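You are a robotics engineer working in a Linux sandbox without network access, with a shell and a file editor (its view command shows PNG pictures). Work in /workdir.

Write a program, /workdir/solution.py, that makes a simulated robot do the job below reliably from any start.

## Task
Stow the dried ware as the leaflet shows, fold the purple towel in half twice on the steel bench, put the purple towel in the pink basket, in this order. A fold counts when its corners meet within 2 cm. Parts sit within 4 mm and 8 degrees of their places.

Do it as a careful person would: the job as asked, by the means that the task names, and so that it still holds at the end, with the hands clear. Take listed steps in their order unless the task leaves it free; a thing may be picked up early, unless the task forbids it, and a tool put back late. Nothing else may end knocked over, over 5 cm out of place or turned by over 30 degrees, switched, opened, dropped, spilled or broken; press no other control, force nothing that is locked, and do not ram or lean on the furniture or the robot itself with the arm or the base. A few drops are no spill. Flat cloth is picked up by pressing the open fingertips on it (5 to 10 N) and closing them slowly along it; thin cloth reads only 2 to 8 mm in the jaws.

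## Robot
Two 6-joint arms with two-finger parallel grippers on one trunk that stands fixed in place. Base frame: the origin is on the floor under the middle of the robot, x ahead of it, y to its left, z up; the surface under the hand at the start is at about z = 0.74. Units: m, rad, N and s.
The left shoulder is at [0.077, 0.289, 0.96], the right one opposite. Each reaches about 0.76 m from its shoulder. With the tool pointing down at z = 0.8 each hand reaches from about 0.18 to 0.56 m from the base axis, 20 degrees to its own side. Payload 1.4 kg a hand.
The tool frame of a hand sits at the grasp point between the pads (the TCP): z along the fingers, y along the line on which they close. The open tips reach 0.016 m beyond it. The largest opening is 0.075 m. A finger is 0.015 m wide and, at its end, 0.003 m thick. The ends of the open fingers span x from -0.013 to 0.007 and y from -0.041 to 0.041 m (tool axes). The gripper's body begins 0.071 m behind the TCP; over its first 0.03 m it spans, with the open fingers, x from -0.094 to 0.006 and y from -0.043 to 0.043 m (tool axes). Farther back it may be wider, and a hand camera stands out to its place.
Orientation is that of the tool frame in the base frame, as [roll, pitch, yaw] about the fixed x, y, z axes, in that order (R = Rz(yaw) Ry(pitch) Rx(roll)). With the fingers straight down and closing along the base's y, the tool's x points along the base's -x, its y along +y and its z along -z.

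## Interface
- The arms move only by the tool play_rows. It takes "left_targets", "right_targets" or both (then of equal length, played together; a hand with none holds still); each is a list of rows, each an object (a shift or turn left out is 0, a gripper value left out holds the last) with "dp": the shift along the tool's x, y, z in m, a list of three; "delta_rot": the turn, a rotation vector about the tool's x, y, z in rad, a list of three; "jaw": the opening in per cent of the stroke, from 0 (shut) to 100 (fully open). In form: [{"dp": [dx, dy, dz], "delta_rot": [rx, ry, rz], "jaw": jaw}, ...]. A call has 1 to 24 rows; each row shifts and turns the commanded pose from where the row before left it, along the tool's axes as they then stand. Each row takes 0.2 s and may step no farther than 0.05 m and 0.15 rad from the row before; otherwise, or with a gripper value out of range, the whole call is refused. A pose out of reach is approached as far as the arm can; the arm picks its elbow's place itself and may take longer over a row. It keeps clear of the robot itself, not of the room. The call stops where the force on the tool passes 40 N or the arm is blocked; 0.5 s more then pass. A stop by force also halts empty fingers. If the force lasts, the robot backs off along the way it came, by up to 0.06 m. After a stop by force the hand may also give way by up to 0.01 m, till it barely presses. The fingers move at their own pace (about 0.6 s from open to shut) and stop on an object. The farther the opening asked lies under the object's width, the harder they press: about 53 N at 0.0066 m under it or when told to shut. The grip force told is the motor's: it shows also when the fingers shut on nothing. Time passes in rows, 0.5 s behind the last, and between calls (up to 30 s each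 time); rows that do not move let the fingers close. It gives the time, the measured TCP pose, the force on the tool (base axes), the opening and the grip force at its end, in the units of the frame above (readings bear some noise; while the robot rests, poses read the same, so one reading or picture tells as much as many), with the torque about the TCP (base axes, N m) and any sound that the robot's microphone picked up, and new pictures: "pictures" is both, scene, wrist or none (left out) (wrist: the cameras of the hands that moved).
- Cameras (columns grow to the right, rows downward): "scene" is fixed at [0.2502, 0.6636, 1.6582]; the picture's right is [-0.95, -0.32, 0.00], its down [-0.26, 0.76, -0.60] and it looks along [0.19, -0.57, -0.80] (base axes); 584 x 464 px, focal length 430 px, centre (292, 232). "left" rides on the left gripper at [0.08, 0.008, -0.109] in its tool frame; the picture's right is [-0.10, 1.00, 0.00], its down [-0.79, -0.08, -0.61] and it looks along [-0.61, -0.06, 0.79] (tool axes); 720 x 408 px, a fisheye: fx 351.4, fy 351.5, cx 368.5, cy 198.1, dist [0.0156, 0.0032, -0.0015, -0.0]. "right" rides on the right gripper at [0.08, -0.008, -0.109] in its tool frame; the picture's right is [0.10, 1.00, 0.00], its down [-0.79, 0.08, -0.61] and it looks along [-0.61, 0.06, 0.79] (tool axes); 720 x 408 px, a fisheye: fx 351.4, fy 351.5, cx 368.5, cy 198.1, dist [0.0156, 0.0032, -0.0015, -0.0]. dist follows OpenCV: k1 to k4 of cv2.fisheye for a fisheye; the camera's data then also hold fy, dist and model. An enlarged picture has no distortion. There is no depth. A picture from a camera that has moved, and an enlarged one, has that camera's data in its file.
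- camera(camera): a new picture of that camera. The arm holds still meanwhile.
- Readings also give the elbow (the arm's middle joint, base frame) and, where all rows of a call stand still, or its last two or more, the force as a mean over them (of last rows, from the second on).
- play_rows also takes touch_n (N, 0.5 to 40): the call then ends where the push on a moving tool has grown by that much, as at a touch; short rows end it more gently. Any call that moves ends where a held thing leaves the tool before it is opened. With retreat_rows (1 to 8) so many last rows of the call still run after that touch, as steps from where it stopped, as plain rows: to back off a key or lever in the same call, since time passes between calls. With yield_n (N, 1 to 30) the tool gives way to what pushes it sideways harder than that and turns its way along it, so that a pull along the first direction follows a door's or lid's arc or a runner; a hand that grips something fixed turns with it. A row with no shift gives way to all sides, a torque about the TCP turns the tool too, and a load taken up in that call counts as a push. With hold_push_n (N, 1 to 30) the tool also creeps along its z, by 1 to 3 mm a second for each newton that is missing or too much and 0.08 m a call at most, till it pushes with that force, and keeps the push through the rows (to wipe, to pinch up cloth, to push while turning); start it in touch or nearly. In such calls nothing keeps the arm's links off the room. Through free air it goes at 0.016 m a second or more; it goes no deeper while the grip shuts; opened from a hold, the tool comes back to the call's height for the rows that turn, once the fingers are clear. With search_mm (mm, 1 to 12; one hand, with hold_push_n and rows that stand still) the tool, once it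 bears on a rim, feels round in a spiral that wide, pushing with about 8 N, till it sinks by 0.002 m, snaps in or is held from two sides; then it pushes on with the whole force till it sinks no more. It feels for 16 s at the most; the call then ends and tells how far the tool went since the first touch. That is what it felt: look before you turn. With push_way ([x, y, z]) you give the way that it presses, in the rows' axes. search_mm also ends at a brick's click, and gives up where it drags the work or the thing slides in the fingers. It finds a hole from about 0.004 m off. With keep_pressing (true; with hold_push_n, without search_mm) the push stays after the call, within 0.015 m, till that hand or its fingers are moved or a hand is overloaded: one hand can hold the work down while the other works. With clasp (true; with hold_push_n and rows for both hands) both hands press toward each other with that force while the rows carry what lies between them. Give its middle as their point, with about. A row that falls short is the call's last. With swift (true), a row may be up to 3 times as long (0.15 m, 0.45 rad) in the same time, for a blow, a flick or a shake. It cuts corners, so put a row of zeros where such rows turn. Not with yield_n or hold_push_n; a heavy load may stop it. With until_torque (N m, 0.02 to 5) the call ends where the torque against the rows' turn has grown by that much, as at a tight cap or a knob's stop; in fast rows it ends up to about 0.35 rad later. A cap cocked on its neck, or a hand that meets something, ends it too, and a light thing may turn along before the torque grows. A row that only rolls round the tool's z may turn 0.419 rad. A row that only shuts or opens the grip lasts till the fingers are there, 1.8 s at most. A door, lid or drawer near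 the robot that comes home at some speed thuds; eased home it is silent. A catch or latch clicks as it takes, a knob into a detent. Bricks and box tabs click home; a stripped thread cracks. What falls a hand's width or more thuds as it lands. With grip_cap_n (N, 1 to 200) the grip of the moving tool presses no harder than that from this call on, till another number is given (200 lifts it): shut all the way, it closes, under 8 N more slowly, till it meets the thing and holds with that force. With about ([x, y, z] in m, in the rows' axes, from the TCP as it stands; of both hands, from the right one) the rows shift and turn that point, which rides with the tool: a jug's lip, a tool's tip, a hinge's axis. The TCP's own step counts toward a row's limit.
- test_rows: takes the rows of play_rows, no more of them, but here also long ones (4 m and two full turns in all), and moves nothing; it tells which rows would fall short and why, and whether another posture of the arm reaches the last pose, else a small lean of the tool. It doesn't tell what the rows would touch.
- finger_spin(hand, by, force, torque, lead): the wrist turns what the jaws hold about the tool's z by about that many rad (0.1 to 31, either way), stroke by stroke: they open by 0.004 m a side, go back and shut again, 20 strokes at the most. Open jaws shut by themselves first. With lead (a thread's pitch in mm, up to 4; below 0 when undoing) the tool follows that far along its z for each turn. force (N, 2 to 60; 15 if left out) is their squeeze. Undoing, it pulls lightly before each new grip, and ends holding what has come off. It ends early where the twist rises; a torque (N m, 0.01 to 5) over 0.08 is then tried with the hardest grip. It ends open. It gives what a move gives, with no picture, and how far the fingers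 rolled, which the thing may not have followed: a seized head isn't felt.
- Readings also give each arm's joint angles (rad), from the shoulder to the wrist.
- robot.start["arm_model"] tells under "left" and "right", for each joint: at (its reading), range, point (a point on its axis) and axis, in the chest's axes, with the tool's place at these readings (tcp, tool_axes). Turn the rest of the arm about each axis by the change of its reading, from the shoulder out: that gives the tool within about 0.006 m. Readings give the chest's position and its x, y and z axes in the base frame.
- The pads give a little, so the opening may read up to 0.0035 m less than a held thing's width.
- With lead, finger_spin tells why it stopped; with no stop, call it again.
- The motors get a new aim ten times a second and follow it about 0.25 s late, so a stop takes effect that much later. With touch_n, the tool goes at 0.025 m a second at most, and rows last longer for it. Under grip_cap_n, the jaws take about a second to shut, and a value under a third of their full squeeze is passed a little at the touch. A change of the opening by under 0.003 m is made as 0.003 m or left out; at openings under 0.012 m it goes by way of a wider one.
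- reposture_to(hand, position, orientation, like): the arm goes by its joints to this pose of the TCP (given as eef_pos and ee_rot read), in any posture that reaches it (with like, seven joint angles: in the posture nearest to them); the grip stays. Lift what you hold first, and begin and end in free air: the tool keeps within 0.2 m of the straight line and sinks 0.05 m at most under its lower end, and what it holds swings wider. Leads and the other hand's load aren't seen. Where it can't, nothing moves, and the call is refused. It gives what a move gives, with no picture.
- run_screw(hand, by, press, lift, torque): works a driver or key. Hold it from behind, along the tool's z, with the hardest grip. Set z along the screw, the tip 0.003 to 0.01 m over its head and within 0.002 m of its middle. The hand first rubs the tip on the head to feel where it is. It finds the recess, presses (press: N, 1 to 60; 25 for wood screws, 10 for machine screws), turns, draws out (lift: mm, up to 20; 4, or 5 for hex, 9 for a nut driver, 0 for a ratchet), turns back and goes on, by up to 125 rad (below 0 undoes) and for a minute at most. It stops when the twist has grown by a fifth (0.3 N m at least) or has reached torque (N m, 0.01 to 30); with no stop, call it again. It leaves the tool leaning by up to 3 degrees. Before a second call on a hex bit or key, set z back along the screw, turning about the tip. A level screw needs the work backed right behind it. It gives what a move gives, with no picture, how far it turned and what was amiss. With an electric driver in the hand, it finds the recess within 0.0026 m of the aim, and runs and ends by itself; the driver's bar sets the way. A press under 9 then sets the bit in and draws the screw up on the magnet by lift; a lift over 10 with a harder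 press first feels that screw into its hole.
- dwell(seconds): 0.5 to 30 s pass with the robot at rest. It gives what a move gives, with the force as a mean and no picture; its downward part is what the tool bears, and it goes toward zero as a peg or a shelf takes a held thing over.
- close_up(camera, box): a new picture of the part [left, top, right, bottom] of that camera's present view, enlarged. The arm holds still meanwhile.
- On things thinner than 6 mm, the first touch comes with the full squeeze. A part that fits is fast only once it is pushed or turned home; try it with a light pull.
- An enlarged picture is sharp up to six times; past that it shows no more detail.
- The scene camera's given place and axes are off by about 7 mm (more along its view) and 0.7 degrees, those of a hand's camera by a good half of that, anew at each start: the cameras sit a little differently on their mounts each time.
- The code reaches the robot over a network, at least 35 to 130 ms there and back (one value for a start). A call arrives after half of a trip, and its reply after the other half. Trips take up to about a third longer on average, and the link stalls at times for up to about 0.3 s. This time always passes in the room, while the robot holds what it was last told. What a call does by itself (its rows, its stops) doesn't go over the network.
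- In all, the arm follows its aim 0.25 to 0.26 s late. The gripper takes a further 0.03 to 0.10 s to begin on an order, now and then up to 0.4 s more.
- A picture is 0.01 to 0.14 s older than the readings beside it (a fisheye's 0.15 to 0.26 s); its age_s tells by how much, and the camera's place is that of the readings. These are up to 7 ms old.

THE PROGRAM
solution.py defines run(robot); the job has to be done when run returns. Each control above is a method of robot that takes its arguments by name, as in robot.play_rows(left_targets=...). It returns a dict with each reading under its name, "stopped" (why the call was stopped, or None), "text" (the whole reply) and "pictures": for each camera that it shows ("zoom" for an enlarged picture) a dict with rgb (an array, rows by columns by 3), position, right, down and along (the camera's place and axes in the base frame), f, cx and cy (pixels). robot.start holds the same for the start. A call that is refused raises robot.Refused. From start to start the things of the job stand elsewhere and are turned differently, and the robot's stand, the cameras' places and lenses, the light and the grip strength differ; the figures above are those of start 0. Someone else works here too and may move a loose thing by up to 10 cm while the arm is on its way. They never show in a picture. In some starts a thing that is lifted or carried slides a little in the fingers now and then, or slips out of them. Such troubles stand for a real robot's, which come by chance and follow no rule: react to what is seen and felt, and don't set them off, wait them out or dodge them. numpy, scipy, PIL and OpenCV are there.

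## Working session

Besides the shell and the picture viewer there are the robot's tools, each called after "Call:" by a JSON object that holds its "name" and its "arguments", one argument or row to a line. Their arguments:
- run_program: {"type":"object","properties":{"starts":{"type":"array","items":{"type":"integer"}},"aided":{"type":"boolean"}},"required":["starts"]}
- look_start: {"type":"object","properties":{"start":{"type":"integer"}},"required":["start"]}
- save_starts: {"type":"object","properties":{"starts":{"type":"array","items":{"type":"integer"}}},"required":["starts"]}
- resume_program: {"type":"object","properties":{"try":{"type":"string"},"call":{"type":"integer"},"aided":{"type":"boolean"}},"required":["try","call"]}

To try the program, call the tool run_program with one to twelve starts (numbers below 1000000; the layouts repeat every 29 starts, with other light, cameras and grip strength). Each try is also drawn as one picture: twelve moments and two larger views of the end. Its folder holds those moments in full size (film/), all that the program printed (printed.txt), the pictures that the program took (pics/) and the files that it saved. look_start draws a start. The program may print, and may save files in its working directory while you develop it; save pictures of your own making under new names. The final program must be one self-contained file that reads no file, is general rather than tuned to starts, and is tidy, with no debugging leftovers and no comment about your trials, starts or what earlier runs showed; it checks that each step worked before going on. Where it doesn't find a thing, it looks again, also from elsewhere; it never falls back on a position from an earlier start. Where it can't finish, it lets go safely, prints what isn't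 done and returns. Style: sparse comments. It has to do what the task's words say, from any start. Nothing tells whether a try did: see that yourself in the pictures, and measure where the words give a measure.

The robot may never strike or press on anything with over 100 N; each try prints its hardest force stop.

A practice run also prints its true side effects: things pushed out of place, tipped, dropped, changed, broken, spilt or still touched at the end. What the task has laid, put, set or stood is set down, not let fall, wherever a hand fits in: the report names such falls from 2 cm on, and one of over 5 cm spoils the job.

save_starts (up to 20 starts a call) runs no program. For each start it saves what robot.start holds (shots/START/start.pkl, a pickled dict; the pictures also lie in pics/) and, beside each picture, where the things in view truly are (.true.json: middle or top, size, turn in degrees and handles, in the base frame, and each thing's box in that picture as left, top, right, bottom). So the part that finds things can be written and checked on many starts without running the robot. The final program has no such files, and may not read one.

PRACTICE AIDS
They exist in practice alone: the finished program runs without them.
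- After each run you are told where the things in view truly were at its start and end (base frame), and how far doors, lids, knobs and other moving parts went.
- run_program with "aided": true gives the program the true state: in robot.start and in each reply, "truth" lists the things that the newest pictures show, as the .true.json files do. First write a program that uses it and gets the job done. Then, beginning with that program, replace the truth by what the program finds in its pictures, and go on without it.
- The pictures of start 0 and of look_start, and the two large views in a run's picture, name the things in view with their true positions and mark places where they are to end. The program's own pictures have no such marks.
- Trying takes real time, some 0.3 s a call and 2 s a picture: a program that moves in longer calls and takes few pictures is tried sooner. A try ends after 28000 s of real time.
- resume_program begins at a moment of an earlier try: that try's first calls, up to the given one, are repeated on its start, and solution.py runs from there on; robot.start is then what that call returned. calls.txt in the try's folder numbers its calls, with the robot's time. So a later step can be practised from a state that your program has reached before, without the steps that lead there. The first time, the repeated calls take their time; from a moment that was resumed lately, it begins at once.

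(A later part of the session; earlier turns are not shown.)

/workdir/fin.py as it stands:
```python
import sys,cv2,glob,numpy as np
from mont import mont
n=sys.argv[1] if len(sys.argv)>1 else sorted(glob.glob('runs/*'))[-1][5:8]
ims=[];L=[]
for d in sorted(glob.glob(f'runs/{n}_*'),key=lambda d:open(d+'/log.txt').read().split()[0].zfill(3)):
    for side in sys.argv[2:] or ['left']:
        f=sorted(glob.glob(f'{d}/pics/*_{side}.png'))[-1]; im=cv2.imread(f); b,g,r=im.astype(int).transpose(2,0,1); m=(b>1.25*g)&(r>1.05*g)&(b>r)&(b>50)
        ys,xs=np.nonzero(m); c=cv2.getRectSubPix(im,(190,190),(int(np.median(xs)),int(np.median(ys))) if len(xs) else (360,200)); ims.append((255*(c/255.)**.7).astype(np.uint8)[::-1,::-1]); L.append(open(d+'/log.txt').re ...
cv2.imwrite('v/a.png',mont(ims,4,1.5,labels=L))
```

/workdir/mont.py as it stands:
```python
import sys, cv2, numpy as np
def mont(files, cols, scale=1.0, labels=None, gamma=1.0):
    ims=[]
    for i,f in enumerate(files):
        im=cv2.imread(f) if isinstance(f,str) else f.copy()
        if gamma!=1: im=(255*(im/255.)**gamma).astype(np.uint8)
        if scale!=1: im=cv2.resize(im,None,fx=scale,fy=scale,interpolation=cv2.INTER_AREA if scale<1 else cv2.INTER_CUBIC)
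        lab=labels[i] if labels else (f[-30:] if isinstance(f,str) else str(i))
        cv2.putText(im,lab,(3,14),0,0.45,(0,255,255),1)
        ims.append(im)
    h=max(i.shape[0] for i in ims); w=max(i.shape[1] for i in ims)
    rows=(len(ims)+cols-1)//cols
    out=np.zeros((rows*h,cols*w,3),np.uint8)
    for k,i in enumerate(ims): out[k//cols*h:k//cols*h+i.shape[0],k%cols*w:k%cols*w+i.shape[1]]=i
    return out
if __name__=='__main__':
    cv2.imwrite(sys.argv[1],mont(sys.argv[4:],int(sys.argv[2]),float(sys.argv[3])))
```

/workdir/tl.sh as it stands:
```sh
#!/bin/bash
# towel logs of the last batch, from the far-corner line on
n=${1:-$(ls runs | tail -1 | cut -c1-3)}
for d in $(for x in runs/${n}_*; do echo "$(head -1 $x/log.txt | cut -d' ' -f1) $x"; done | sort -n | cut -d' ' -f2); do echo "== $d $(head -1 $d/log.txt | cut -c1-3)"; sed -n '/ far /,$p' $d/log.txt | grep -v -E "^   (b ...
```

Call:
{"name": "run_program", "arguments": {
  "starts": [25,26,27,28,2,4,0,7],
  "aided": true
}}

```text
start 25: the program ran to its end; ended at 78 s after 51 calls; force stops 0; side effects: none; picture: runs/041_start25/film.png
truly, at the start (base frame, m): ware stand middle [0.645, -0.131, 0.881], turned -90.0 degrees; large nesting basin middle [0.472, -0.582, 0.773], turned -90.0 degrees; small nesting basin middle [0.315, -0.445, 0.77], turned -90.0 degrees; blue-rimmed rice bowl middle [0.4, 0.26, 0.771], turned -90.0 degrees; blue-rimmed rice bowl middle [0.289, 0.361, 0.771], turned -90.0 degrees; blue-rimmed rice bowl middle [0.289, 0.159, 0.771], turned -90.0 degrees; blue-rimmed rice bowl middle [0.511, 0.361, 0.771], turned -90.0 degrees; blue-rimmed rice bowl middle [0.511, 0.159, 0.771], turned -90.0 degrees; blue-rimmed rice bowl middle [0.29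, -0.618, 0.771], turned -90.0 degrees; short ladle middle [0.629, -0.52, 0.753], turned -90.0 degrees; short ladle middle [0.685, -0.56, 0.753], turned 90.0 degrees; short ladle middle [0.741, -0.52, 0.753], turned -90.0 degrees; purple towel middle [0.362, -0.138, 0.755], its own corners [[0.415, -0.178, 0.741], [0.387, -0.082, 0.741], [0.278, -0.046, 0.742], [0.32, -0.294, 0.745]], 45% lying open; steel bench top [0.62, -0.33, 0.74], turned -90.0 degrees; ware basket top [0.671, 0.234, 0.744], turned -90.0 degrees; blue draining tray middle [0.4, -0.52, 0.745], turned -90.0 degrees
truly, at the end (base frame, m): ware stand middle [0.645, -0.131, 0.881], turned -90.0 degrees; large nesting basin middle [0.472, -0.582, 0.773], turned -90.0 degrees; small nesting basin middle [0.315, -0.445, 0.77], turned -90.0 degrees; blue-rimmed rice bowl middle [0.4, 0.26, 0.771], turned -90.0 degrees; blue-rimmed rice bowl middle [0.289, 0.361, 0.771], turned -90.0 degrees; blue-rimmed rice bowl middle [0.289, 0.159, 0.771], turned -90.0 degrees; blue-rimmed rice bowl middle [0.511, 0.361, 0.771], turned -90.0 degrees; blue-rimmed rice bowl middle [0.511, 0.159, 0.771], turned -90.0 degrees; blue-rimmed rice bowl middle [0.29, -0.618, 0.771], turned -90.0 degrees; short ladle middle [0.629, -0.52, 0.753], turned -90.0 degrees; short ladle middle [0.685, -0.56, 0.753], turned 90.0 degrees; short ladle middle [0.741, -0.52, 0.753], turned -90.0 degrees; purple towel middle [0.362, -0.138, 0.755], its own corners [[0.415, -0.178, 0.741], [0.387, -0.082, 0.741], [0.278, -0.046, 0.742], [0.32, -0.294, 0.745]], 45% lying open; steel bench top [0.62, -0.33, 0.74], turned -90.0 degrees; ware basket top [0.671, 0.234, 0.744], turned -90.0 degrees; blue draining tray middle [0.4, -0.52, 0.745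], turned -90.0 degrees

start 26: the program ran to its end; ended at 153 s after 79 calls; force stops 0; side effects: none; picture: runs/041_start26/film.png
truly, at the start (base frame, m): ware stand middle [0.645, -0.13, 0.881], turned -90.0 degrees; large nesting basin middle [0.472, -0.582, 0.773], turned -90.0 degrees; small nesting basin middle [0.315, -0.445, 0.77], turned -90.0 degrees; blue-rimmed rice bowl middle [0.4, 0.26, 0.771], turned -90.0 degrees; blue-rimmed rice bowl middle [0.289, 0.361, 0.771], turned -90.0 degrees; blue-rimmed rice bowl middle [0.289, 0.159, 0.771], turned -90.0 degrees; blue-rimmed rice bowl middle [0.511, 0.361, 0.771], turned -90.0 degrees; blue-rimmed rice bowl middle [0.511, 0.159, 0.771], turned -90.0 degrees; blue-rimmed rice bowl middle [0.29, -0.618, 0.771], turned -90.0 degrees; short ladle middle [0.629, -0.519, 0.753], turned -90.0 degrees; short ladle middle [0.685, -0.56, 0.753], turned 90.0 degrees; short ladle middle [0.741, -0.519, 0.753], turned -90.0 degrees; purple towel middle [0.362, -0.137, 0.755], its own corners [[0.415, -0.177, 0.741], [0.387, -0.081, 0.741], [0.278, -0.046, 0.742], [0.32, -0.294, 0.745]], 45% lying open; steel bench top [0.62, -0.33, 0.74], turned -90.0 degrees; ware basket top [0.671, 0.234, 0.744], turned -90.0 degrees; blue draining tray middle [0.4, -0.52, 0.745], turned -90.0 degrees
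truly, at the end (base frame, m): ware stand middle [0.645, -0.13, 0.881], turned -90.0 degrees; large nesting basin middle [0.472, -0.582, 0.773], turned -90.0 degrees; small nesting basin middle [0.315, -0.445, 0.77], turned -90.0 degrees; blue-rimmed rice bowl middle [0.4, 0.26, 0.771], turned -90.0 degrees; blue-rimmed rice bowl middle [0.289, 0.361, 0.771], turned -90.0 degrees; blue-rimmed rice bowl middle [0.289, 0.159, 0.771], turned -90.0 degrees; blue-rimmed rice bowl middle [0.511, 0.361, 0.771], turned -90.0 degrees; blue-rimmed rice bowl middle [0.511, 0.159, 0.771], turned -90.0 degrees; blue-rimmed rice bowl middle [0.29, -0.618, 0.771], turned -90.0 degrees; short ladle middle [0.629, -0.519, 0.753], turned -90.0 degrees; short ladle middle [0.685, -0.56, 0.753], turned 90.0 degrees; short ladle middle [0.741, -0.519, 0.753], turned -90.0 degrees; purple towel middle [0.383, -0.052, 0.75], its own corners [[0.457, -0.001, 0.741], [0.452, 0.005, 0.753], [0.456, 0.002, 0.749], [0.46, 0.004, 0.746]], 25% lying open; steel bench top [0.62, -0.33, 0.74], turned -90.0 degrees; ware basket top [0.671, 0.234, 0.744], turned -90.0 degrees; blue draining tray middle [0.4, 0.26, 0.745], turned -90.0 degrees

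start 27: the program ran to its end; ended at 191 s after 93 calls; force stops 0; side effects: none; picture: runs/041_start27/film.png
truly, at the start (base frame, m): ware stand middle [0.645, -0.131, 0.881], turned -90.0 degrees; large nesting basin middle [0.472, -0.582, 0.773], turned -90.0 degrees; small nesting basin middle [0.315, -0.445, 0.77], turned -90.0 degrees; blue-rimmed rice bowl middle [0.4, 0.26, 0.771], turned -90.0 degrees; blue-rimmed rice bowl middle [0.289, 0.361, 0.771], turned -90.0 degrees; blue-rimmed rice bowl middle [0.289, 0.159, 0.771], turned -90.0 degrees; blue-rimmed rice bowl middle [0.511, 0.361, 0.771], turned -90.0 degrees; blue-rimmed rice bowl middle [0.511, 0.159, 0.771], turned -90.0 degrees; blue-rimmed rice bowl middle [0.29, -0.618, 0.771], turned -90.0 degrees; short ladle middle [0.639, -0.522, 0.753], turned -92.0 degrees; short ladle middle [0.694, -0.565, 0.753], turned 88.0 degrees; short ladle middle [0.751, -0.526, 0.753], turned -92.0 degrees; purple towel middle [0.362, -0.138, 0.755], its own corners [[0.415, -0.178, 0.741], [0.387, -0.082, 0.741], [0.278, -0.046, 0.742], [0.32, -0.294, 0.745]], 45% lying open; steel bench top [0.62, -0.33, 0.74], turned -90.0 degrees; ware basket top [0.683, 0.217, 0.744], turned -85.0 degrees; blue draining tray middle [0.4, 0.26, 0.745], turned -90.0 degrees
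truly, at the end (base frame, m): ware stand middle [0.645, -0.131, 0.881], turned -90.0 degrees; large nesting basin middle [0.472, -0.582, 0.773], turned -90.0 degrees; small nesting basin middle [0.315, -0.445, 0.77], turned -90.0 degrees; blue-rimmed rice bowl middle [0.4, 0.26, 0.771], turned -90.0 degrees; blue-rimmed rice bowl middle [0.289, 0.361, 0.771], turned -90.0 degrees; blue-rimmed rice bowl middle [0.289, 0.159, 0.771], turned -90.0 degrees; blue-rimmed rice bowl middle [0.511, 0.361, 0.771], turned -90.0 degrees; blue-rimmed rice bowl middle [0.511, 0.159, 0.771], turned -90.0 degrees; blue-rimmed rice bowl middle [0.29, -0.618, 0.771], turned -90.0 degrees; short ladle middle [0.639, -0.522, 0.753], turned -92.0 degrees; short ladle middle [0.694, -0.565, 0.753], turned 88.0 degrees; short ladle middle [0.751, -0.526, 0.753], turned -92.0 degrees; purple towel middle [0.371, -0.029, 0.756], its own corners [[0.446, 0.014, 0.741], [0.417, 0.013, 0.778], [0.448, 0.007, 0.764], [0.451, 0.015, 0.746]], 20% lying open; steel bench top [0.62, -0.33, 0.74], turned -90.0 degrees; ware basket top [0.683, 0.217, 0.744], turned -85.0 degrees; blue draining tray middle [0.4, 0.26, 0.745], turned -90.0 degrees

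start 28: the program ran to its end; ended at 199 s after 94 calls; force stops 0; side effects: none; picture: runs/041_start28/film.png
truly, at the start (base frame, m): ware stand middle [0.645, -0.08, 0.881], turned -90.0 degrees; large nesting basin middle [0.472, -0.532, 0.773], turned -90.0 degrees; small nesting basin middle [0.315, -0.395, 0.77], turned -90.0 degrees; blue-rimmed rice bowl middle [0.4, 0.31, 0.771], turned -90.0 degrees; blue-rimmed rice bowl middle [0.289, 0.411, 0.771], turned -90.0 degrees; blue-rimmed rice bowl middle [0.289, 0.209, 0.771], turned -90.0 degrees; blue-rimmed rice bowl middle [0.511, 0.411, 0.771], turned -90.0 degrees; blue-rimmed rice bowl middle [0.511, 0.209, 0.771], turned -90.0 degrees; blue-rimmed rice bowl middle [0.29, -0.568, 0.771], turned -90.0 degrees; short ladle middle [0.635, -0.469, 0.753], turned -89.0 degrees; short ladle middle [0.691, -0.509, 0.753], turned 91.0 degrees; short ladle middle [0.747, -0.468, 0.753], turned -89.0 degrees; purple towel middle [0.362, -0.087, 0.755], its own corners [[0.415, -0.127, 0.741], [0.387, -0.031, 0.741], [0.278, 0.004, 0.742], [0.32, -0.244, 0.745]], 45% lying open; steel bench top [0.62, -0.28, 0.74], turned -90.0 degrees; ware basket top [0.671, 0.284, 0.744], turned -90.0 degrees; blue draining tray middle [0.4, -0.47, 0.745], turned -90.0 degrees
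truly, at the end (base frame, m): ware stand middle [0.645, -0.08, 0.881], turned -90.0 degrees; large nesting basin middle [0.472, -0.532, 0.773], turned -90.0 degrees; small nesting basin middle [0.315, -0.395, 0.77], turned -90.0 degrees; blue-rimmed rice bowl middle [0.4, 0.31, 0.771], turned -90.0 degrees; blue-rimmed rice bowl middle [0.289, 0.411, 0.771], turned -90.0 degrees; blue-rimmed rice bowl middle [0.289, 0.209, 0.771], turned -90.0 degrees; blue-rimmed rice bowl middle [0.511, 0.411, 0.771], turned -90.0 degrees; blue-rimmed rice bowl middle [0.511, 0.209, 0.771], turned -90.0 degrees; blue-rimmed rice bowl middle [0.29, -0.568, 0.771], turned -90.0 degrees; short ladle middle [0.635, -0.469, 0.753], turned -89.0 degrees; short ladle middle [0.691, -0.509, 0.753], turned 91.0 degrees; short ladle middle [0.747, -0.468, 0.753], turned -89.0 degrees; purple towel middle [0.371, -0.044, 0.753], its own corners [[0.45, -0.003, 0.742], [0.447, -0.02, 0.76], [0.463, -0.026, 0.755], [0.455, -0.008, 0.746]], 25% lying open; steel bench top [0.62, -0.28, 0.74], turned -90.0 degrees; ware basket top [0.671, 0.284, 0.744], turned -90.0 degrees; blue draining tray middle [0.4, 0.31, 0.745], turned -90.0 degrees

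start 2: the program ran to its end; ended at 244 s after 114 calls; force stops 0; side effects: none; picture: runs/041_start2/film.png
truly, at the start (base frame, m): ware stand middle [0.595, -0.08, 0.881], turned -90.0 degrees; large nesting basin middle [0.422, -0.532, 0.773], turned -90.0 degrees; small nesting basin middle [0.265, -0.395, 0.77], turned -90.0 degrees; blue-rimmed rice bowl middle [0.35, 0.31, 0.771], turned -90.0 degrees; blue-rimmed rice bowl middle [0.239, 0.411, 0.771], turned -90.0 degrees; blue-rimmed rice bowl middle [0.239, 0.209, 0.771], turned -90.0 degrees; blue-rimmed rice bowl middle [0.461, 0.411, 0.771], turned -90.0 degrees; blue-rimmed rice bowl middle [0.461, 0.209, 0.771], turned -90.0 degrees; blue-rimmed rice bowl middle [0.24, -0.568, 0.771], turned -90.0 degrees; short ladle middle [0.593, -0.46, 0.753], turned -91.0 degrees; short ladle middle [0.649, -0.502, 0.753], turned 89.0 degrees; short ladle middle [0.705, -0.462, 0.753], turned -91.0 degrees; purple towel middle [0.312, -0.087, 0.755], its own corners [[0.365, -0.127, 0.741], [0.337, -0.032, 0.741], [0.228, 0.004, 0.742], [0.27, -0.244, 0.745]], 45% lying open; steel bench top [0.57, -0.28, 0.74], turned -90.0 degrees; ware basket top [0.621, 0.284, 0.744], turned -90.0 degrees; blue draining tray middle [0.35, -0.47, 0.745], turned -90.0 degrees
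truly, at the end (base frame, m): ware stand middle [0.595, -0.08, 0.881], turned -90.0 degrees; large nesting basin middle [0.422, -0.532, 0.773], turned -90.0 degrees; small nesting basin middle [0.265, -0.395, 0.77], turned -90.0 degrees; blue-rimmed rice bowl middle [0.35, 0.31, 0.771], turned -90.0 degrees; blue-rimmed rice bowl middle [0.239, 0.411, 0.771], turned -90.0 degrees; blue-rimmed rice bowl middle [0.239, 0.209, 0.771], turned -90.0 degrees; blue-rimmed rice bowl middle [0.461, 0.411, 0.771], turned -90.0 degrees; blue-rimmed rice bowl middle [0.461, 0.209, 0.771], turned -90.0 degrees; blue-rimmed rice bowl middle [0.24, -0.568, 0.771], turned -90.0 degrees; short ladle middle [0.593, -0.46, 0.753], turned -91.0 degrees; short ladle middle [0.649, -0.502, 0.753], turned 89.0 degrees; short ladle middle [0.705, -0.462, 0.753], turned -91.0 degrees; purple towel middle [0.396, -0.052, 0.744], its own corners [[0.435, -0.196, 0.742], [0.475, 0.074, 0.741], [0.493, 0.061, 0.741], [0.442, -0.197, 0.75]], 52% lying open; steel bench top [0.57, -0.28, 0.74], turned -90.0 degrees; ware basket top [0.621, 0.284, 0.744], turned -90.0 degrees; blue draining tray middle [0.35, 0.31, 0.745], turned -90.0 degrees

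start 4: the program ran to its end; ended at 187 s after 90 calls; force stops 0; side effects: none; picture: runs/041_start4/film.png
truly, at the start (base frame, m): ware stand middle [0.595, -0.181, 0.881], turned -90.0 degrees; large nesting basin middle [0.422, -0.632, 0.773], turned -90.0 degrees; small nesting basin middle [0.265, -0.495, 0.77], turned -90.0 degrees; blue-rimmed rice bowl middle [0.35, 0.21, 0.771], turned -90.0 degrees; blue-rimmed rice bowl middle [0.239, 0.311, 0.771], turned -90.0 degrees; blue-rimmed rice bowl middle [0.239, 0.109, 0.771], turned -90.0 degrees; blue-rimmed rice bowl middle [0.461, 0.311, 0.771], turned -90.0 degrees; blue-rimmed rice bowl middle [0.461, 0.109, 0.771], turned -90.0 degrees; blue-rimmed rice bowl middle [0.24, -0.668, 0.771], turned -90.0 degrees; short ladle middle [0.579, -0.57, 0.753], turned -90.0 degrees; short ladle middle [0.635, -0.61, 0.753], turned 90.0 degrees; short ladle middle [0.691, -0.57, 0.753], turned -90.0 degrees; purple towel middle [0.312, -0.188, 0.755], its own corners [[0.365, -0.228, 0.741], [0.337, -0.132, 0.741], [0.228, -0.096, 0.742], [0.27, -0.344, 0.745]], 45% lying open; steel bench top [0.57, -0.38, 0.74], turned -90.0 degrees; ware basket top [0.642, 0.174, 0.744], turned -92.0 degrees; blue draining tray middle [0.35, -0.57, 0.745], turned -90.0 degrees
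truly, at the end (base frame, m): ware stand middle [0.595, -0.181, 0.881], turned -90.0 degrees; large nesting basin middle [0.422, -0.632, 0.773], turned -90.0 degrees; small nesting basin middle [0.265, -0.495, 0.77], turned -90.0 degrees; blue-rimmed rice bowl middle [0.35, 0.21, 0.771], turned -90.0 degrees; blue-rimmed rice bowl middle [0.239, 0.311, 0.771], turned -90.0 degrees; blue-rimmed rice bowl middle [0.239, 0.109, 0.771], turned -90.0 degrees; blue-rimmed rice bowl middle [0.461, 0.311, 0.771], turned -90.0 degrees; blue-rimmed rice bowl middle [0.461, 0.109, 0.771], turned -90.0 degrees; blue-rimmed rice bowl middle [0.24, -0.668, 0.771], turned -90.0 degrees; short ladle middle [0.579, -0.57, 0.753], turned -90.0 degrees; short ladle middle [0.635, -0.61, 0.753], turned 90.0 degrees; short ladle middle [0.691, -0.57, 0.753], turned -90.0 degrees; purple towel middle [0.378, -0.069, 0.75], its own corners [[0.453, -0.016, 0.743], [0.452, -0.028, 0.753], [0.454, -0.024, 0.749], [0.461, -0.019, 0.747]], 26% lying open; steel bench top [0.57, -0.38, 0.74], turned -90.0 degrees; ware basket top [0.642, 0.174, 0.744], turned -92.0 degrees; blue draining tray middle [0.35, 0.21, 0.745], turned -90.0 degrees

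start 0: the program ran to its end; ended at 194 s after 99 calls; force stops 0; side effects: none; picture: runs/041_start0/film.png
truly, at the start (base frame, m): ware stand middle [0.595, -0.131, 0.881], turned -90.0 degrees; large nesting basin middle [0.422, -0.582, 0.773], turned -90.0 degrees; small nesting basin middle [0.265, -0.445, 0.77], turned -90.0 degrees; blue-rimmed rice bowl middle [0.35, 0.26, 0.771], turned -90.0 degrees; blue-rimmed rice bowl middle [0.239, 0.361, 0.771], turned -90.0 degrees; blue-rimmed rice bowl middle [0.239, 0.159, 0.771], turned -90.0 degrees; blue-rimmed rice bowl middle [0.461, 0.361, 0.771], turned -90.0 degrees; blue-rimmed rice bowl middle [0.461, 0.159, 0.771], turned -90.0 degrees; blue-rimmed rice bowl middle [0.24, -0.618, 0.771], turned -90.0 degrees; short ladle middle [0.579, -0.52, 0.753], turned -90.0 degrees; short ladle middle [0.635, -0.56, 0.753], turned 90.0 degrees; short ladle middle [0.691, -0.52, 0.753], turned -90.0 degrees; purple towel middle [0.312, -0.138, 0.755], its own corners [[0.365, -0.178, 0.741], [0.337, -0.082, 0.741], [0.228, -0.046, 0.742], [0.27, -0.294, 0.745]], 45% lying open; steel bench top [0.57, -0.33, 0.74], turned -90.0 degrees; ware basket top [0.621, 0.234, 0.744], turned -90.0 degrees; blue draining tray middle [0.35, -0.52, 0.745], turned -90.0 degrees
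truly, at the end (base frame, m): ware stand middle [0.595, -0.131, 0.881], turned -90.0 degrees; large nesting basin middle [0.422, -0.582, 0.773], turned -90.0 degrees; small nesting basin middle [0.265, -0.445, 0.77], turned -90.0 degrees; blue-rimmed rice bowl middle [0.35, 0.26, 0.771], turned -90.0 degrees; blue-rimmed rice bowl middle [0.239, 0.361, 0.771], turned -90.0 degrees; blue-rimmed rice bowl middle [0.239, 0.159, 0.771], turned -90.0 degrees; blue-rimmed rice bowl middle [0.461, 0.361, 0.771], turned -90.0 degrees; blue-rimmed rice bowl middle [0.461, 0.159, 0.771], turned -90.0 degrees; blue-rimmed rice bowl middle [0.24, -0.618, 0.771], turned -90.0 degrees; short ladle middle [0.579, -0.52, 0.753], turned -90.0 degrees; short ladle middle [0.635, -0.56, 0.753], turned 90.0 degrees; short ladle middle [0.691, -0.52, 0.753], turned -90.0 degrees; purple towel middle [0.381, -0.058, 0.748], its own corners [[0.46, -0.01, 0.742], [0.464, -0.035, 0.754], [0.472, -0.032, 0.749], [0.466, -0.009, 0.749]], 27% lying open; steel bench top [0.57, -0.33, 0.74], turned -90.0 degrees; ware basket top [0.621, 0.234, 0.744], turned -90.0 degrees; blue draining tray middle [0.35, 0.26, 0.745], turned -90.0 degrees

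start 7: the program ran to its end; ended at 175 s after 90 calls; force stops 0; side effects: none; picture: runs/041_start7/film.png
truly, at the start (base frame, m): ware stand middle [0.595, -0.18, 0.881], turned -90.0 degrees; large nesting basin middle [0.422, -0.632, 0.773], turned -90.0 degrees; small nesting basin middle [0.265, -0.495, 0.77], turned -90.0 degrees; blue-rimmed rice bowl middle [0.35, 0.21, 0.771], turned -90.0 degrees; blue-rimmed rice bowl middle [0.239, 0.311, 0.771], turned -90.0 degrees; blue-rimmed rice bowl middle [0.239, 0.109, 0.771], turned -90.0 degrees; blue-rimmed rice bowl middle [0.461, 0.311, 0.771], turned -90.0 degrees; blue-rimmed rice bowl middle [0.461, 0.109, 0.771], turned -90.0 degrees; blue-rimmed rice bowl middle [0.24, -0.668, 0.771], turned -90.0 degrees; short ladle middle [0.579, -0.57, 0.753], turned -90.0 degrees; short ladle middle [0.635, -0.61, 0.753], turned 90.0 degrees; short ladle middle [0.691, -0.569, 0.753], turned -90.0 degrees; purple towel middle [0.312, -0.187, 0.755], its own corners [[0.365, -0.227, 0.741], [0.337, -0.132, 0.741], [0.228, -0.096, 0.742], [0.27, -0.344, 0.745]], 45% lying open; steel bench top [0.57, -0.38, 0.74], turned -90.0 degrees; ware basket top [0.621, 0.184, 0.744], turned -90.0 degrees; blue draining tray middle [0.35, -0.57, 0.745], turned -90.0 degrees
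truly, at the end (base frame, m): ware stand middle [0.595, -0.18, 0.881], turned -90.0 degrees; large nesting basin middle [0.422, -0.632, 0.773], turned -90.0 degrees; small nesting basin middle [0.265, -0.495, 0.77], turned -90.0 degrees; blue-rimmed rice bowl middle [0.35, 0.21, 0.771], turned -90.0 degrees; blue-rimmed rice bowl middle [0.239, 0.311, 0.771], turned -90.0 degrees; blue-rimmed rice bowl middle [0.239, 0.109, 0.771], turned -90.0 degrees; blue-rimmed rice bowl middle [0.461, 0.311, 0.771], turned -90.0 degrees; blue-rimmed rice bowl middle [0.461, 0.109, 0.771], turned -90.0 degrees; blue-rimmed rice bowl middle [0.24, -0.668, 0.771], turned -90.0 degrees; short ladle middle [0.579, -0.57, 0.753], turned -90.0 degrees; short ladle middle [0.635, -0.61, 0.753], turned 90.0 degrees; short ladle middle [0.691, -0.569, 0.753], turned -90.0 degrees; purple towel middle [0.382, -0.071, 0.748], its own corners [[0.459, -0.011, 0.743], [0.452, -0.021, 0.752], [0.455, -0.021, 0.749], [0.463, -0.018, 0.747]], 26% lying open; steel bench top [0.57, -0.38, 0.74], turned -90.0 degrees; ware basket top [0.621, 0.184, 0.744], turned -90.0 degrees; blue draining tray middle [0.35, 0.21, 0.745], turned -90.0 degrees
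```

```bash
cd /workdir; ./tl.sh; python3 fin.py
```

```text
== runs/041_start7 0 {
see 403 -250 2 | 408 24 1 | 410 19 13 | 401 -257 10 top 16 gap 0.0 0.0
 AD(-2 -7 8) BC(2 -5 12)
pinched 413 -235 2 | 415 7 6 | 423 6 11 | 411 -239 10 top 25 gap 0.0 5.8
see 413 -234 2 | 407 -225 13 | 411 -228 11 | 413 -238 6 top 27 gap 0.0 0.0
 AB(-6 9 11) AC(-2 6 9) AD(0 -4 4) BC(4 -3 -2) BD(6 -13 -7) CD(2 -10 -5)
pinched 373 -254 1 | 373 -246 14 | 374 -249 11 | 371 -257 7 top 49 gap 9.9 0.0
see 451 -12 3 | 444 -22 12 | 447 -22 9 | 455 -19 7 top 29 gap 0.0 0.0
 AB(-7 -10 9) AC(-4 -10 6) AD(4 -7 4) BC(3 0 -3) BD(11 3 -5) CD(8 3 -2)
== runs/041_start25 1 {
== runs/041_start4 2 {
see 407 -242 2 | 422 30 1 | 429 24 12 | 404 -250 10 top 15 gap 0.0 0.0
 AD(-3 -8 8) BC(7 -6 11)
pinched 421 -224 2 | 435 17 1 | 440 9 8 | 419 -231 10 top 22 gap 0.0 4.3
see 422 -223 2 | 410 -217 23 | 415 -224 14 | 421 -230 7 top 27 gap 0.0 0.0
 AB(-12 6 21) AC(-7 -1 12) AD(-1 -7 5) BC(5 -7 -9) BD(11 -13 -16) CD(6 -6 -7)
 play_rows stopped in row 13 (left hand): the held thing left the tool; the commanded pose is now the measured one
pinched 398 -251 1 | 392 -245 10 | 395 -250 8 | 398 -256 5 top 49 gap 8.9 0.0
see 449 -10 3 | 448 -22 13 | 450 -18 9 | 457 -13 7 top 26 gap 0.0 0.0
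 AB(-1 -12 10) AC(1 -8 6) AD(8 -3 4) BC(2 4 -4) BD(9 9 -6) CD(7 5 -2)
== runs/041_start0 3 {
see 407 -235 2 | 416 39 1 | 424 30 11 | 403 -244 10 top 16 gap 0.0 0.0
 AD(-4 -9 8) BC(8 -9 10)
N the towel was moved
see 407 -236 2 | 416 38 1 | 424 29 11 | 403 -245 10 top 16 gap 0.0 0.0
 AD(-4 -9 8) BC(8 -9 10)
pinched 422 -214 2 | 430 28 1 | 436 17 5 | 420 -221 11 top 20 gap 0.0 7.0
see 427 -209 2 | 412 -169 15 | 413 -219 23 | 425 -216 9 top 41 gap 0.0 0.0
 AB(-15 40 13) AC(-14 -10 21) AD(-2 -7 7) BC(1 -50 8) BD(13 -47 -6) CD(12 3 -14)
pinched 394 -232 2 | 398 -219 43 | 381 -243 25 | 391 -238 10 top 66 gap 10.5 0.0
see 454 -8 2 | 458 -33 14 | 466 -30 9 | 460 -7 9 top 29 gap 0.0 0.0
 AB(4 -25 12) AC(12 -22 7) AD(6 1 7) BC(8 3 -5) BD(2 26 -5) CD(-6 23 0)
== runs/041_start26 4 {
see 453 -238 2 | 455 38 1 | 457 36 13 | 454 -241 11 top 15 gap 0.0 0.0
 AD(1 -3 9) BC(2 -2 12)
pinched 461 -224 2 | 460 18 7 | 465 17 12 | 463 -226 11 top 26 gap 0.0 5.3
see 462 -222 1 | 463 -212 13 | 465 -218 11 | 465 -224 6 top 27 gap 0.0 0.0
 AB(1 10 12) AC(3 4 10) AD(3 -2 5) BC(2 -6 -2) BD(2 -12 -7) CD(0 -6 -5)
 play_rows stopped in row 13 (left hand): the held thing left the tool; the commanded pose is now the measured one
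pinched 446 -244 1 | 451 -233 9 | 449 -240 8 | 449 -246 4 top 46 gap 11.5 0.0
see 450 -7 1 | 445 -1 13 | 449 -4 9 | 453 -2 6 top 27 gap 0.0 0.0
 AB(-5 6 12) AC(-1 3 8) AD(3 5 5) BC(4 -3 -4) BD(8 -1 -7) CD(4 2 -3)
== runs/041_start28 5 {
see 466 -234 2 | 470 39 1 | 482 29 12 | 462 -245 11 top 17 gap 0.0 0.0
 AD(-4 -11 9) BC(12 -10 11)
pinched 476 -222 2 | 477 26 1 | 491 20 2 | 475 -227 10 top 17 gap 0.0 2.8
N only one layer is in the fingers
see 473 -228 2 | 480 44 1 | 489 38 7 | 471 -232 10 top 16 gap 0.0 0.0
 AD(-2 -4 8) BC(9 -6 6)
pinched 482 -212 2 | 487 30 1 | 493 17 1 | 481 -216 10 top 25 gap 0.0 4.8
see 487 -202 2 | 471 -152 19 | 475 -214 24 | 486 -207 9 top 44 gap 0.0 0.0
 AB(-16 50 17) AC(-12 -12 22) AD(-1 -5 7) BC(4 -62 5) BD(15 -55 -10) CD(11 7 -15)
pinched 481 -217 3 | 461 -167 13 | 471 -229 25 | 481 -221 10 top 59 gap 10.6 0.0
see 451 -3 2 | 448 -20 20 | 464 -26 15 | 456 -8 6 top 47 gap 0.0 0.0
 AB(-3 -17 18) AC(13 -23 13) AD(5 -5 4) BC(16 -6 -5) BD(8 12 -14) CD(-8 18 -9)
== runs/041_start27 6 {
see 488 -232 2 | 475 40 1 | 488 33 11 | 487 -238 10 top 18 gap 0.0 0.0
 AD(-1 -6 8) BC(13 -7 10)
pinched 498 -218 2 | 484 32 1 | 498 29 3 | 498 -222 10 top 18 gap 0.0 2.7
N only one layer is in the fingers
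see 498 -219 2 | 490 57 1 | 499 49 7 | 498 -223 10 top 15 gap 0.0 0.0
 AD(0 -4 8) BC(9 -8 6)
pinched 511 -196 2 | 500 44 1 | 508 32 10 | 510 -203 10 top 23 gap 0.0 8.7
see 509 -203 2 | 497 -166 39 | 497 -208 20 | 509 -209 7 top 42 gap 0.0 0.0
 AB(-12 37 37) AC(-12 -5 18) AD(0 -6 5) BC(0 -42 -19) BD(12 -43 -32) CD(12 -1 -13)
pinched 476 -215 1 | 477 -167 23 | 473 -214 27 | 475 -221 8 top 59 gap 13.1 0.0
see 450 19 1 | 421 18 38 | 452 12 24 | 455 20 6 top 60 gap 0.0 0.0
 AB(-29 -1 37) AC(2 -7 23) AD(5 1 5) BC(31 -6 -14) BD(34 2 -32) CD(3 8 -18)
== runs/041_start2 7 {
see 417 -228 3 | 428 49 1 | 445 40 12 | 421 -232 13 top 16 gap 0.0 0.0
 AD(4 -4 10) BC(17 -9 11)
pinched 425 -214 2 | 437 34 1 | 449 20 1 | 432 -216 10 top 18 gap 0.0 3.1
N only one layer is in the fingers
see 424 -216 2 | 440 55 1 | 458 49 2 | 430 -218 10 top 15 gap 0.0 0.0
 AD(6 -2 8) BC(18 -6 1)
pinched 433 -205 2 | 447 48 1 | 464 44 1 | 440 -206 10 top 19 gap 0.0 2.8
N only one layer is in the fingers
see 433 -205 2 | 450 66 1 | 470 59 5 | 440 -206 10 top 15 gap 0.0 0.0
 AD(7 -1 8) BC(20 -7 4)
pinched 433 -205 2 | 460 51 0 | 477 42 2 | 440 -206 10 top 15 gap 0.0 2.8
N only one layer is in the fingers
see 433 -205 2 | 461 64 1 | 479 59 1 | 440 -206 10 top 15 gap 0.0 0.0
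 AD(7 -1 8) BC(18 -5 0)
pinched 434 -202 2 | 469 52 1 | 484 43 1 | 441 -203 10 top 15 gap 0.0 2.5
N only one layer is in the fingers
see 434 -202 2 | 471 66 1 | 490 61 1 | 441 -203 10 top 15 gap 0.0 0.0
 AD(7 -1 8) BC(19 -5 0)
pinched 441 -194 2 | 478 59 1 | 488 38 8 | 448 -195 10 top 22 gap 0.0 3.1
N only one layer is in the fingers
 towel could not be folded , 1.0]]
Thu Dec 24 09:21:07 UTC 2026
```

View /workdir/v/a.png

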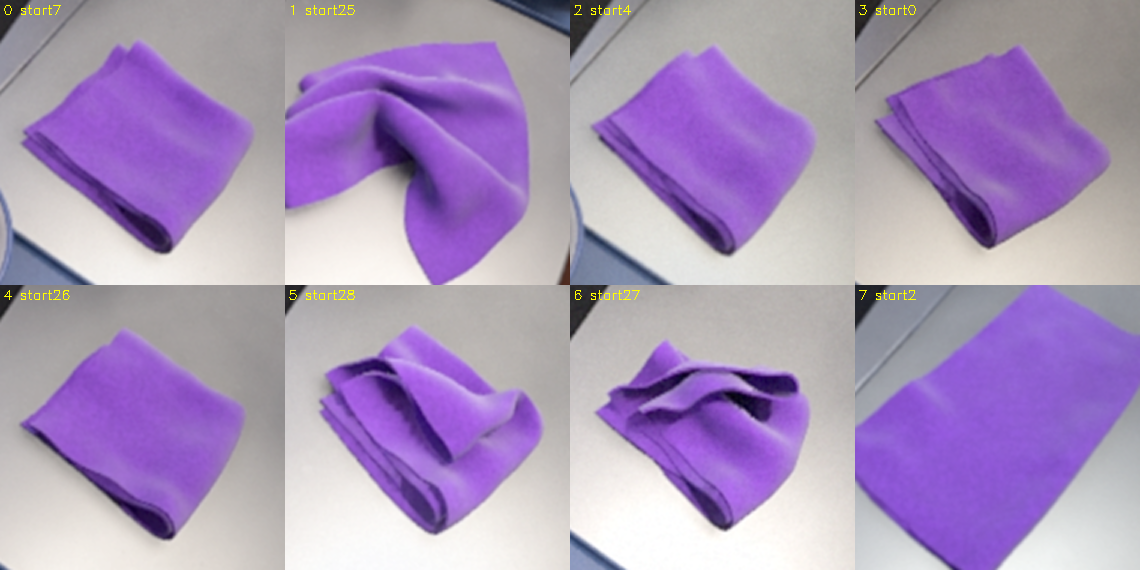

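```bash
cd /workdir; cut -c1-170 runs/041_start25/log.txt | head -24; grep -h -E "hover|pinches|far " runs/041_start{2,27,28,0}/log.txt | cut -c1-120 | head -40
```

```text
1 {'dry': 1, 'tries': 6, 'nostow': 0, 'lean': 34, 'push': 8, 'dr': 0, 'x2': 0, 'y2': 0.009, 'z2': 0.024, 'g2': 0.04, 'b2': 0, 'u2': 0.012, 's2': 0.035, 'r1': -55, 'gap': 
checkpoint room 15
  31.4 see 418 -174 1 | 390 -78 1 | 281 -42 2 | 323 -290 5 open 0.45 top 54 gap 0.0 0.0
   GAPS 
   box [ 0.347  -0.1655  0.74  ] 93 0.24374309182167053 0.19744141399860382 fill 0.657
   hems [1.26, 11.4]
   pinches [(0, 12, 0.0), (-10, 12, 0.29)]
   AGAIN the right hand cannot reach [ 0.329 -0.279  0.88 ]
  35.0   opened 418 -174 1 | 390 -78 1 | 281 -42 2 | 323 -290 5 open 0.45 top 54 gap 40.1 40.0
  39.1 see 418 -175 1 | 390 -79 1 | 281 -43 2 | 323 -291 5 open 0.45 top 54 gap 0.0 0.0
   GAPS 
   box [ 0.347  -0.1658  0.74  ] 93 0.2436663657426834 0.19786536693572998 fill 0.657
   hems [1.39, 11.43]
   pinches [(0, 12, 0.0), (-10, 12, 0.29)]
   AGAIN the right hand cannot reach [ 0.329 -0.279  0.88 ]
  42.9   opened 418 -175 1 | 390 -79 1 | 281 -43 2 | 323 -291 5 open 0.45 top 54 gap 40.0 40.0
  47.2 see 418 -175 1 | 390 -79 1 | 281 -43 2 | 323 -291 5 open 0.45 top 54 gap 0.0 0.0
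   GAPS 
   box [ 0.3468 -0.1659  0.74  ] 93 0.24421508610248566 0.19770288467407227 fill 0.655
   hems [1.24, 11.77]
   pinches [(0, 12, 0.0), (-10, 12, 0.28)]
   AGAIN the right hand cannot reach [ 0.329 -0.279  0.88 ]
  51.1   opened 418 -175 1 | 390 -79 1 | 281 -43 2 | 323 -291 5 open 0.45 top 54 gap 40.0 40.1
  55.3 see 418 -174 1 | 390 -78 1 | 281 -42 2 | 323 -290 5 open 0.45 top 54 gap 0.0 0.0
   pinches [(30, 12, 0.73), (-10, 12, 0.08)]
   hover [-1.   0.7  0. ]
   hover [-0.8  0.5  0. ]
   far [0.4227 0.044  0.743 ] [ 0.4257 -0.23    0.743 ] 0.49 0.79 0.2740341001964025
   hover [1.  3.2 9. ]
   hover [-2.7 -1.2  9. ]
   hover [-9.4  0.8  9. ]
   hover [-5.8 -0.7  9. ]
   hover [-4.7 -1.2  9. ]
   pinches [(0, 12, 0.0), (-20, 12, 0.38)]
   hover [-2.2  0.3  0. ]
   hover [0.4 0.4 0. ]
   far [0.47  0.037 0.743] [ 0.4721 -0.2349  0.743 ] 0.45 0.46 0.2719113716391971
   hover [-2.5  3.   9. ]
   hover [-7.1 -3.8  9. ]
   pinches [(0, 12, 0.0), (-10, 12, 0.08)]
   hover [-2.   0.2  0. ]
   hover [-0.   0.5  0. ]
   far [0.4655 0.0405 0.743 ] [ 0.4677 -0.2311  0.743 ] 0.45 0.54 0.2716139986363194
   hover [1.4 3.7 9. ]
   hover [-6.7 -0.2  9. ]
   pinches [(30, 12, 2.89), (-20, 12, 0.37)]
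   pinches [(0, 12, 0.0), (-10, 12, 0.08)]
   hover [-0.1  0.3  0. ]
   hover [-0.6  1.2  0. ]
   far [0.4094 0.041  0.743 ] [ 0.4062 -0.2332  0.743 ] 0.41 0.29 0.27424674153956535
   hover [ 1.  -8.9  9. ]
   hover [-1.8 -2.5  9. ]
```

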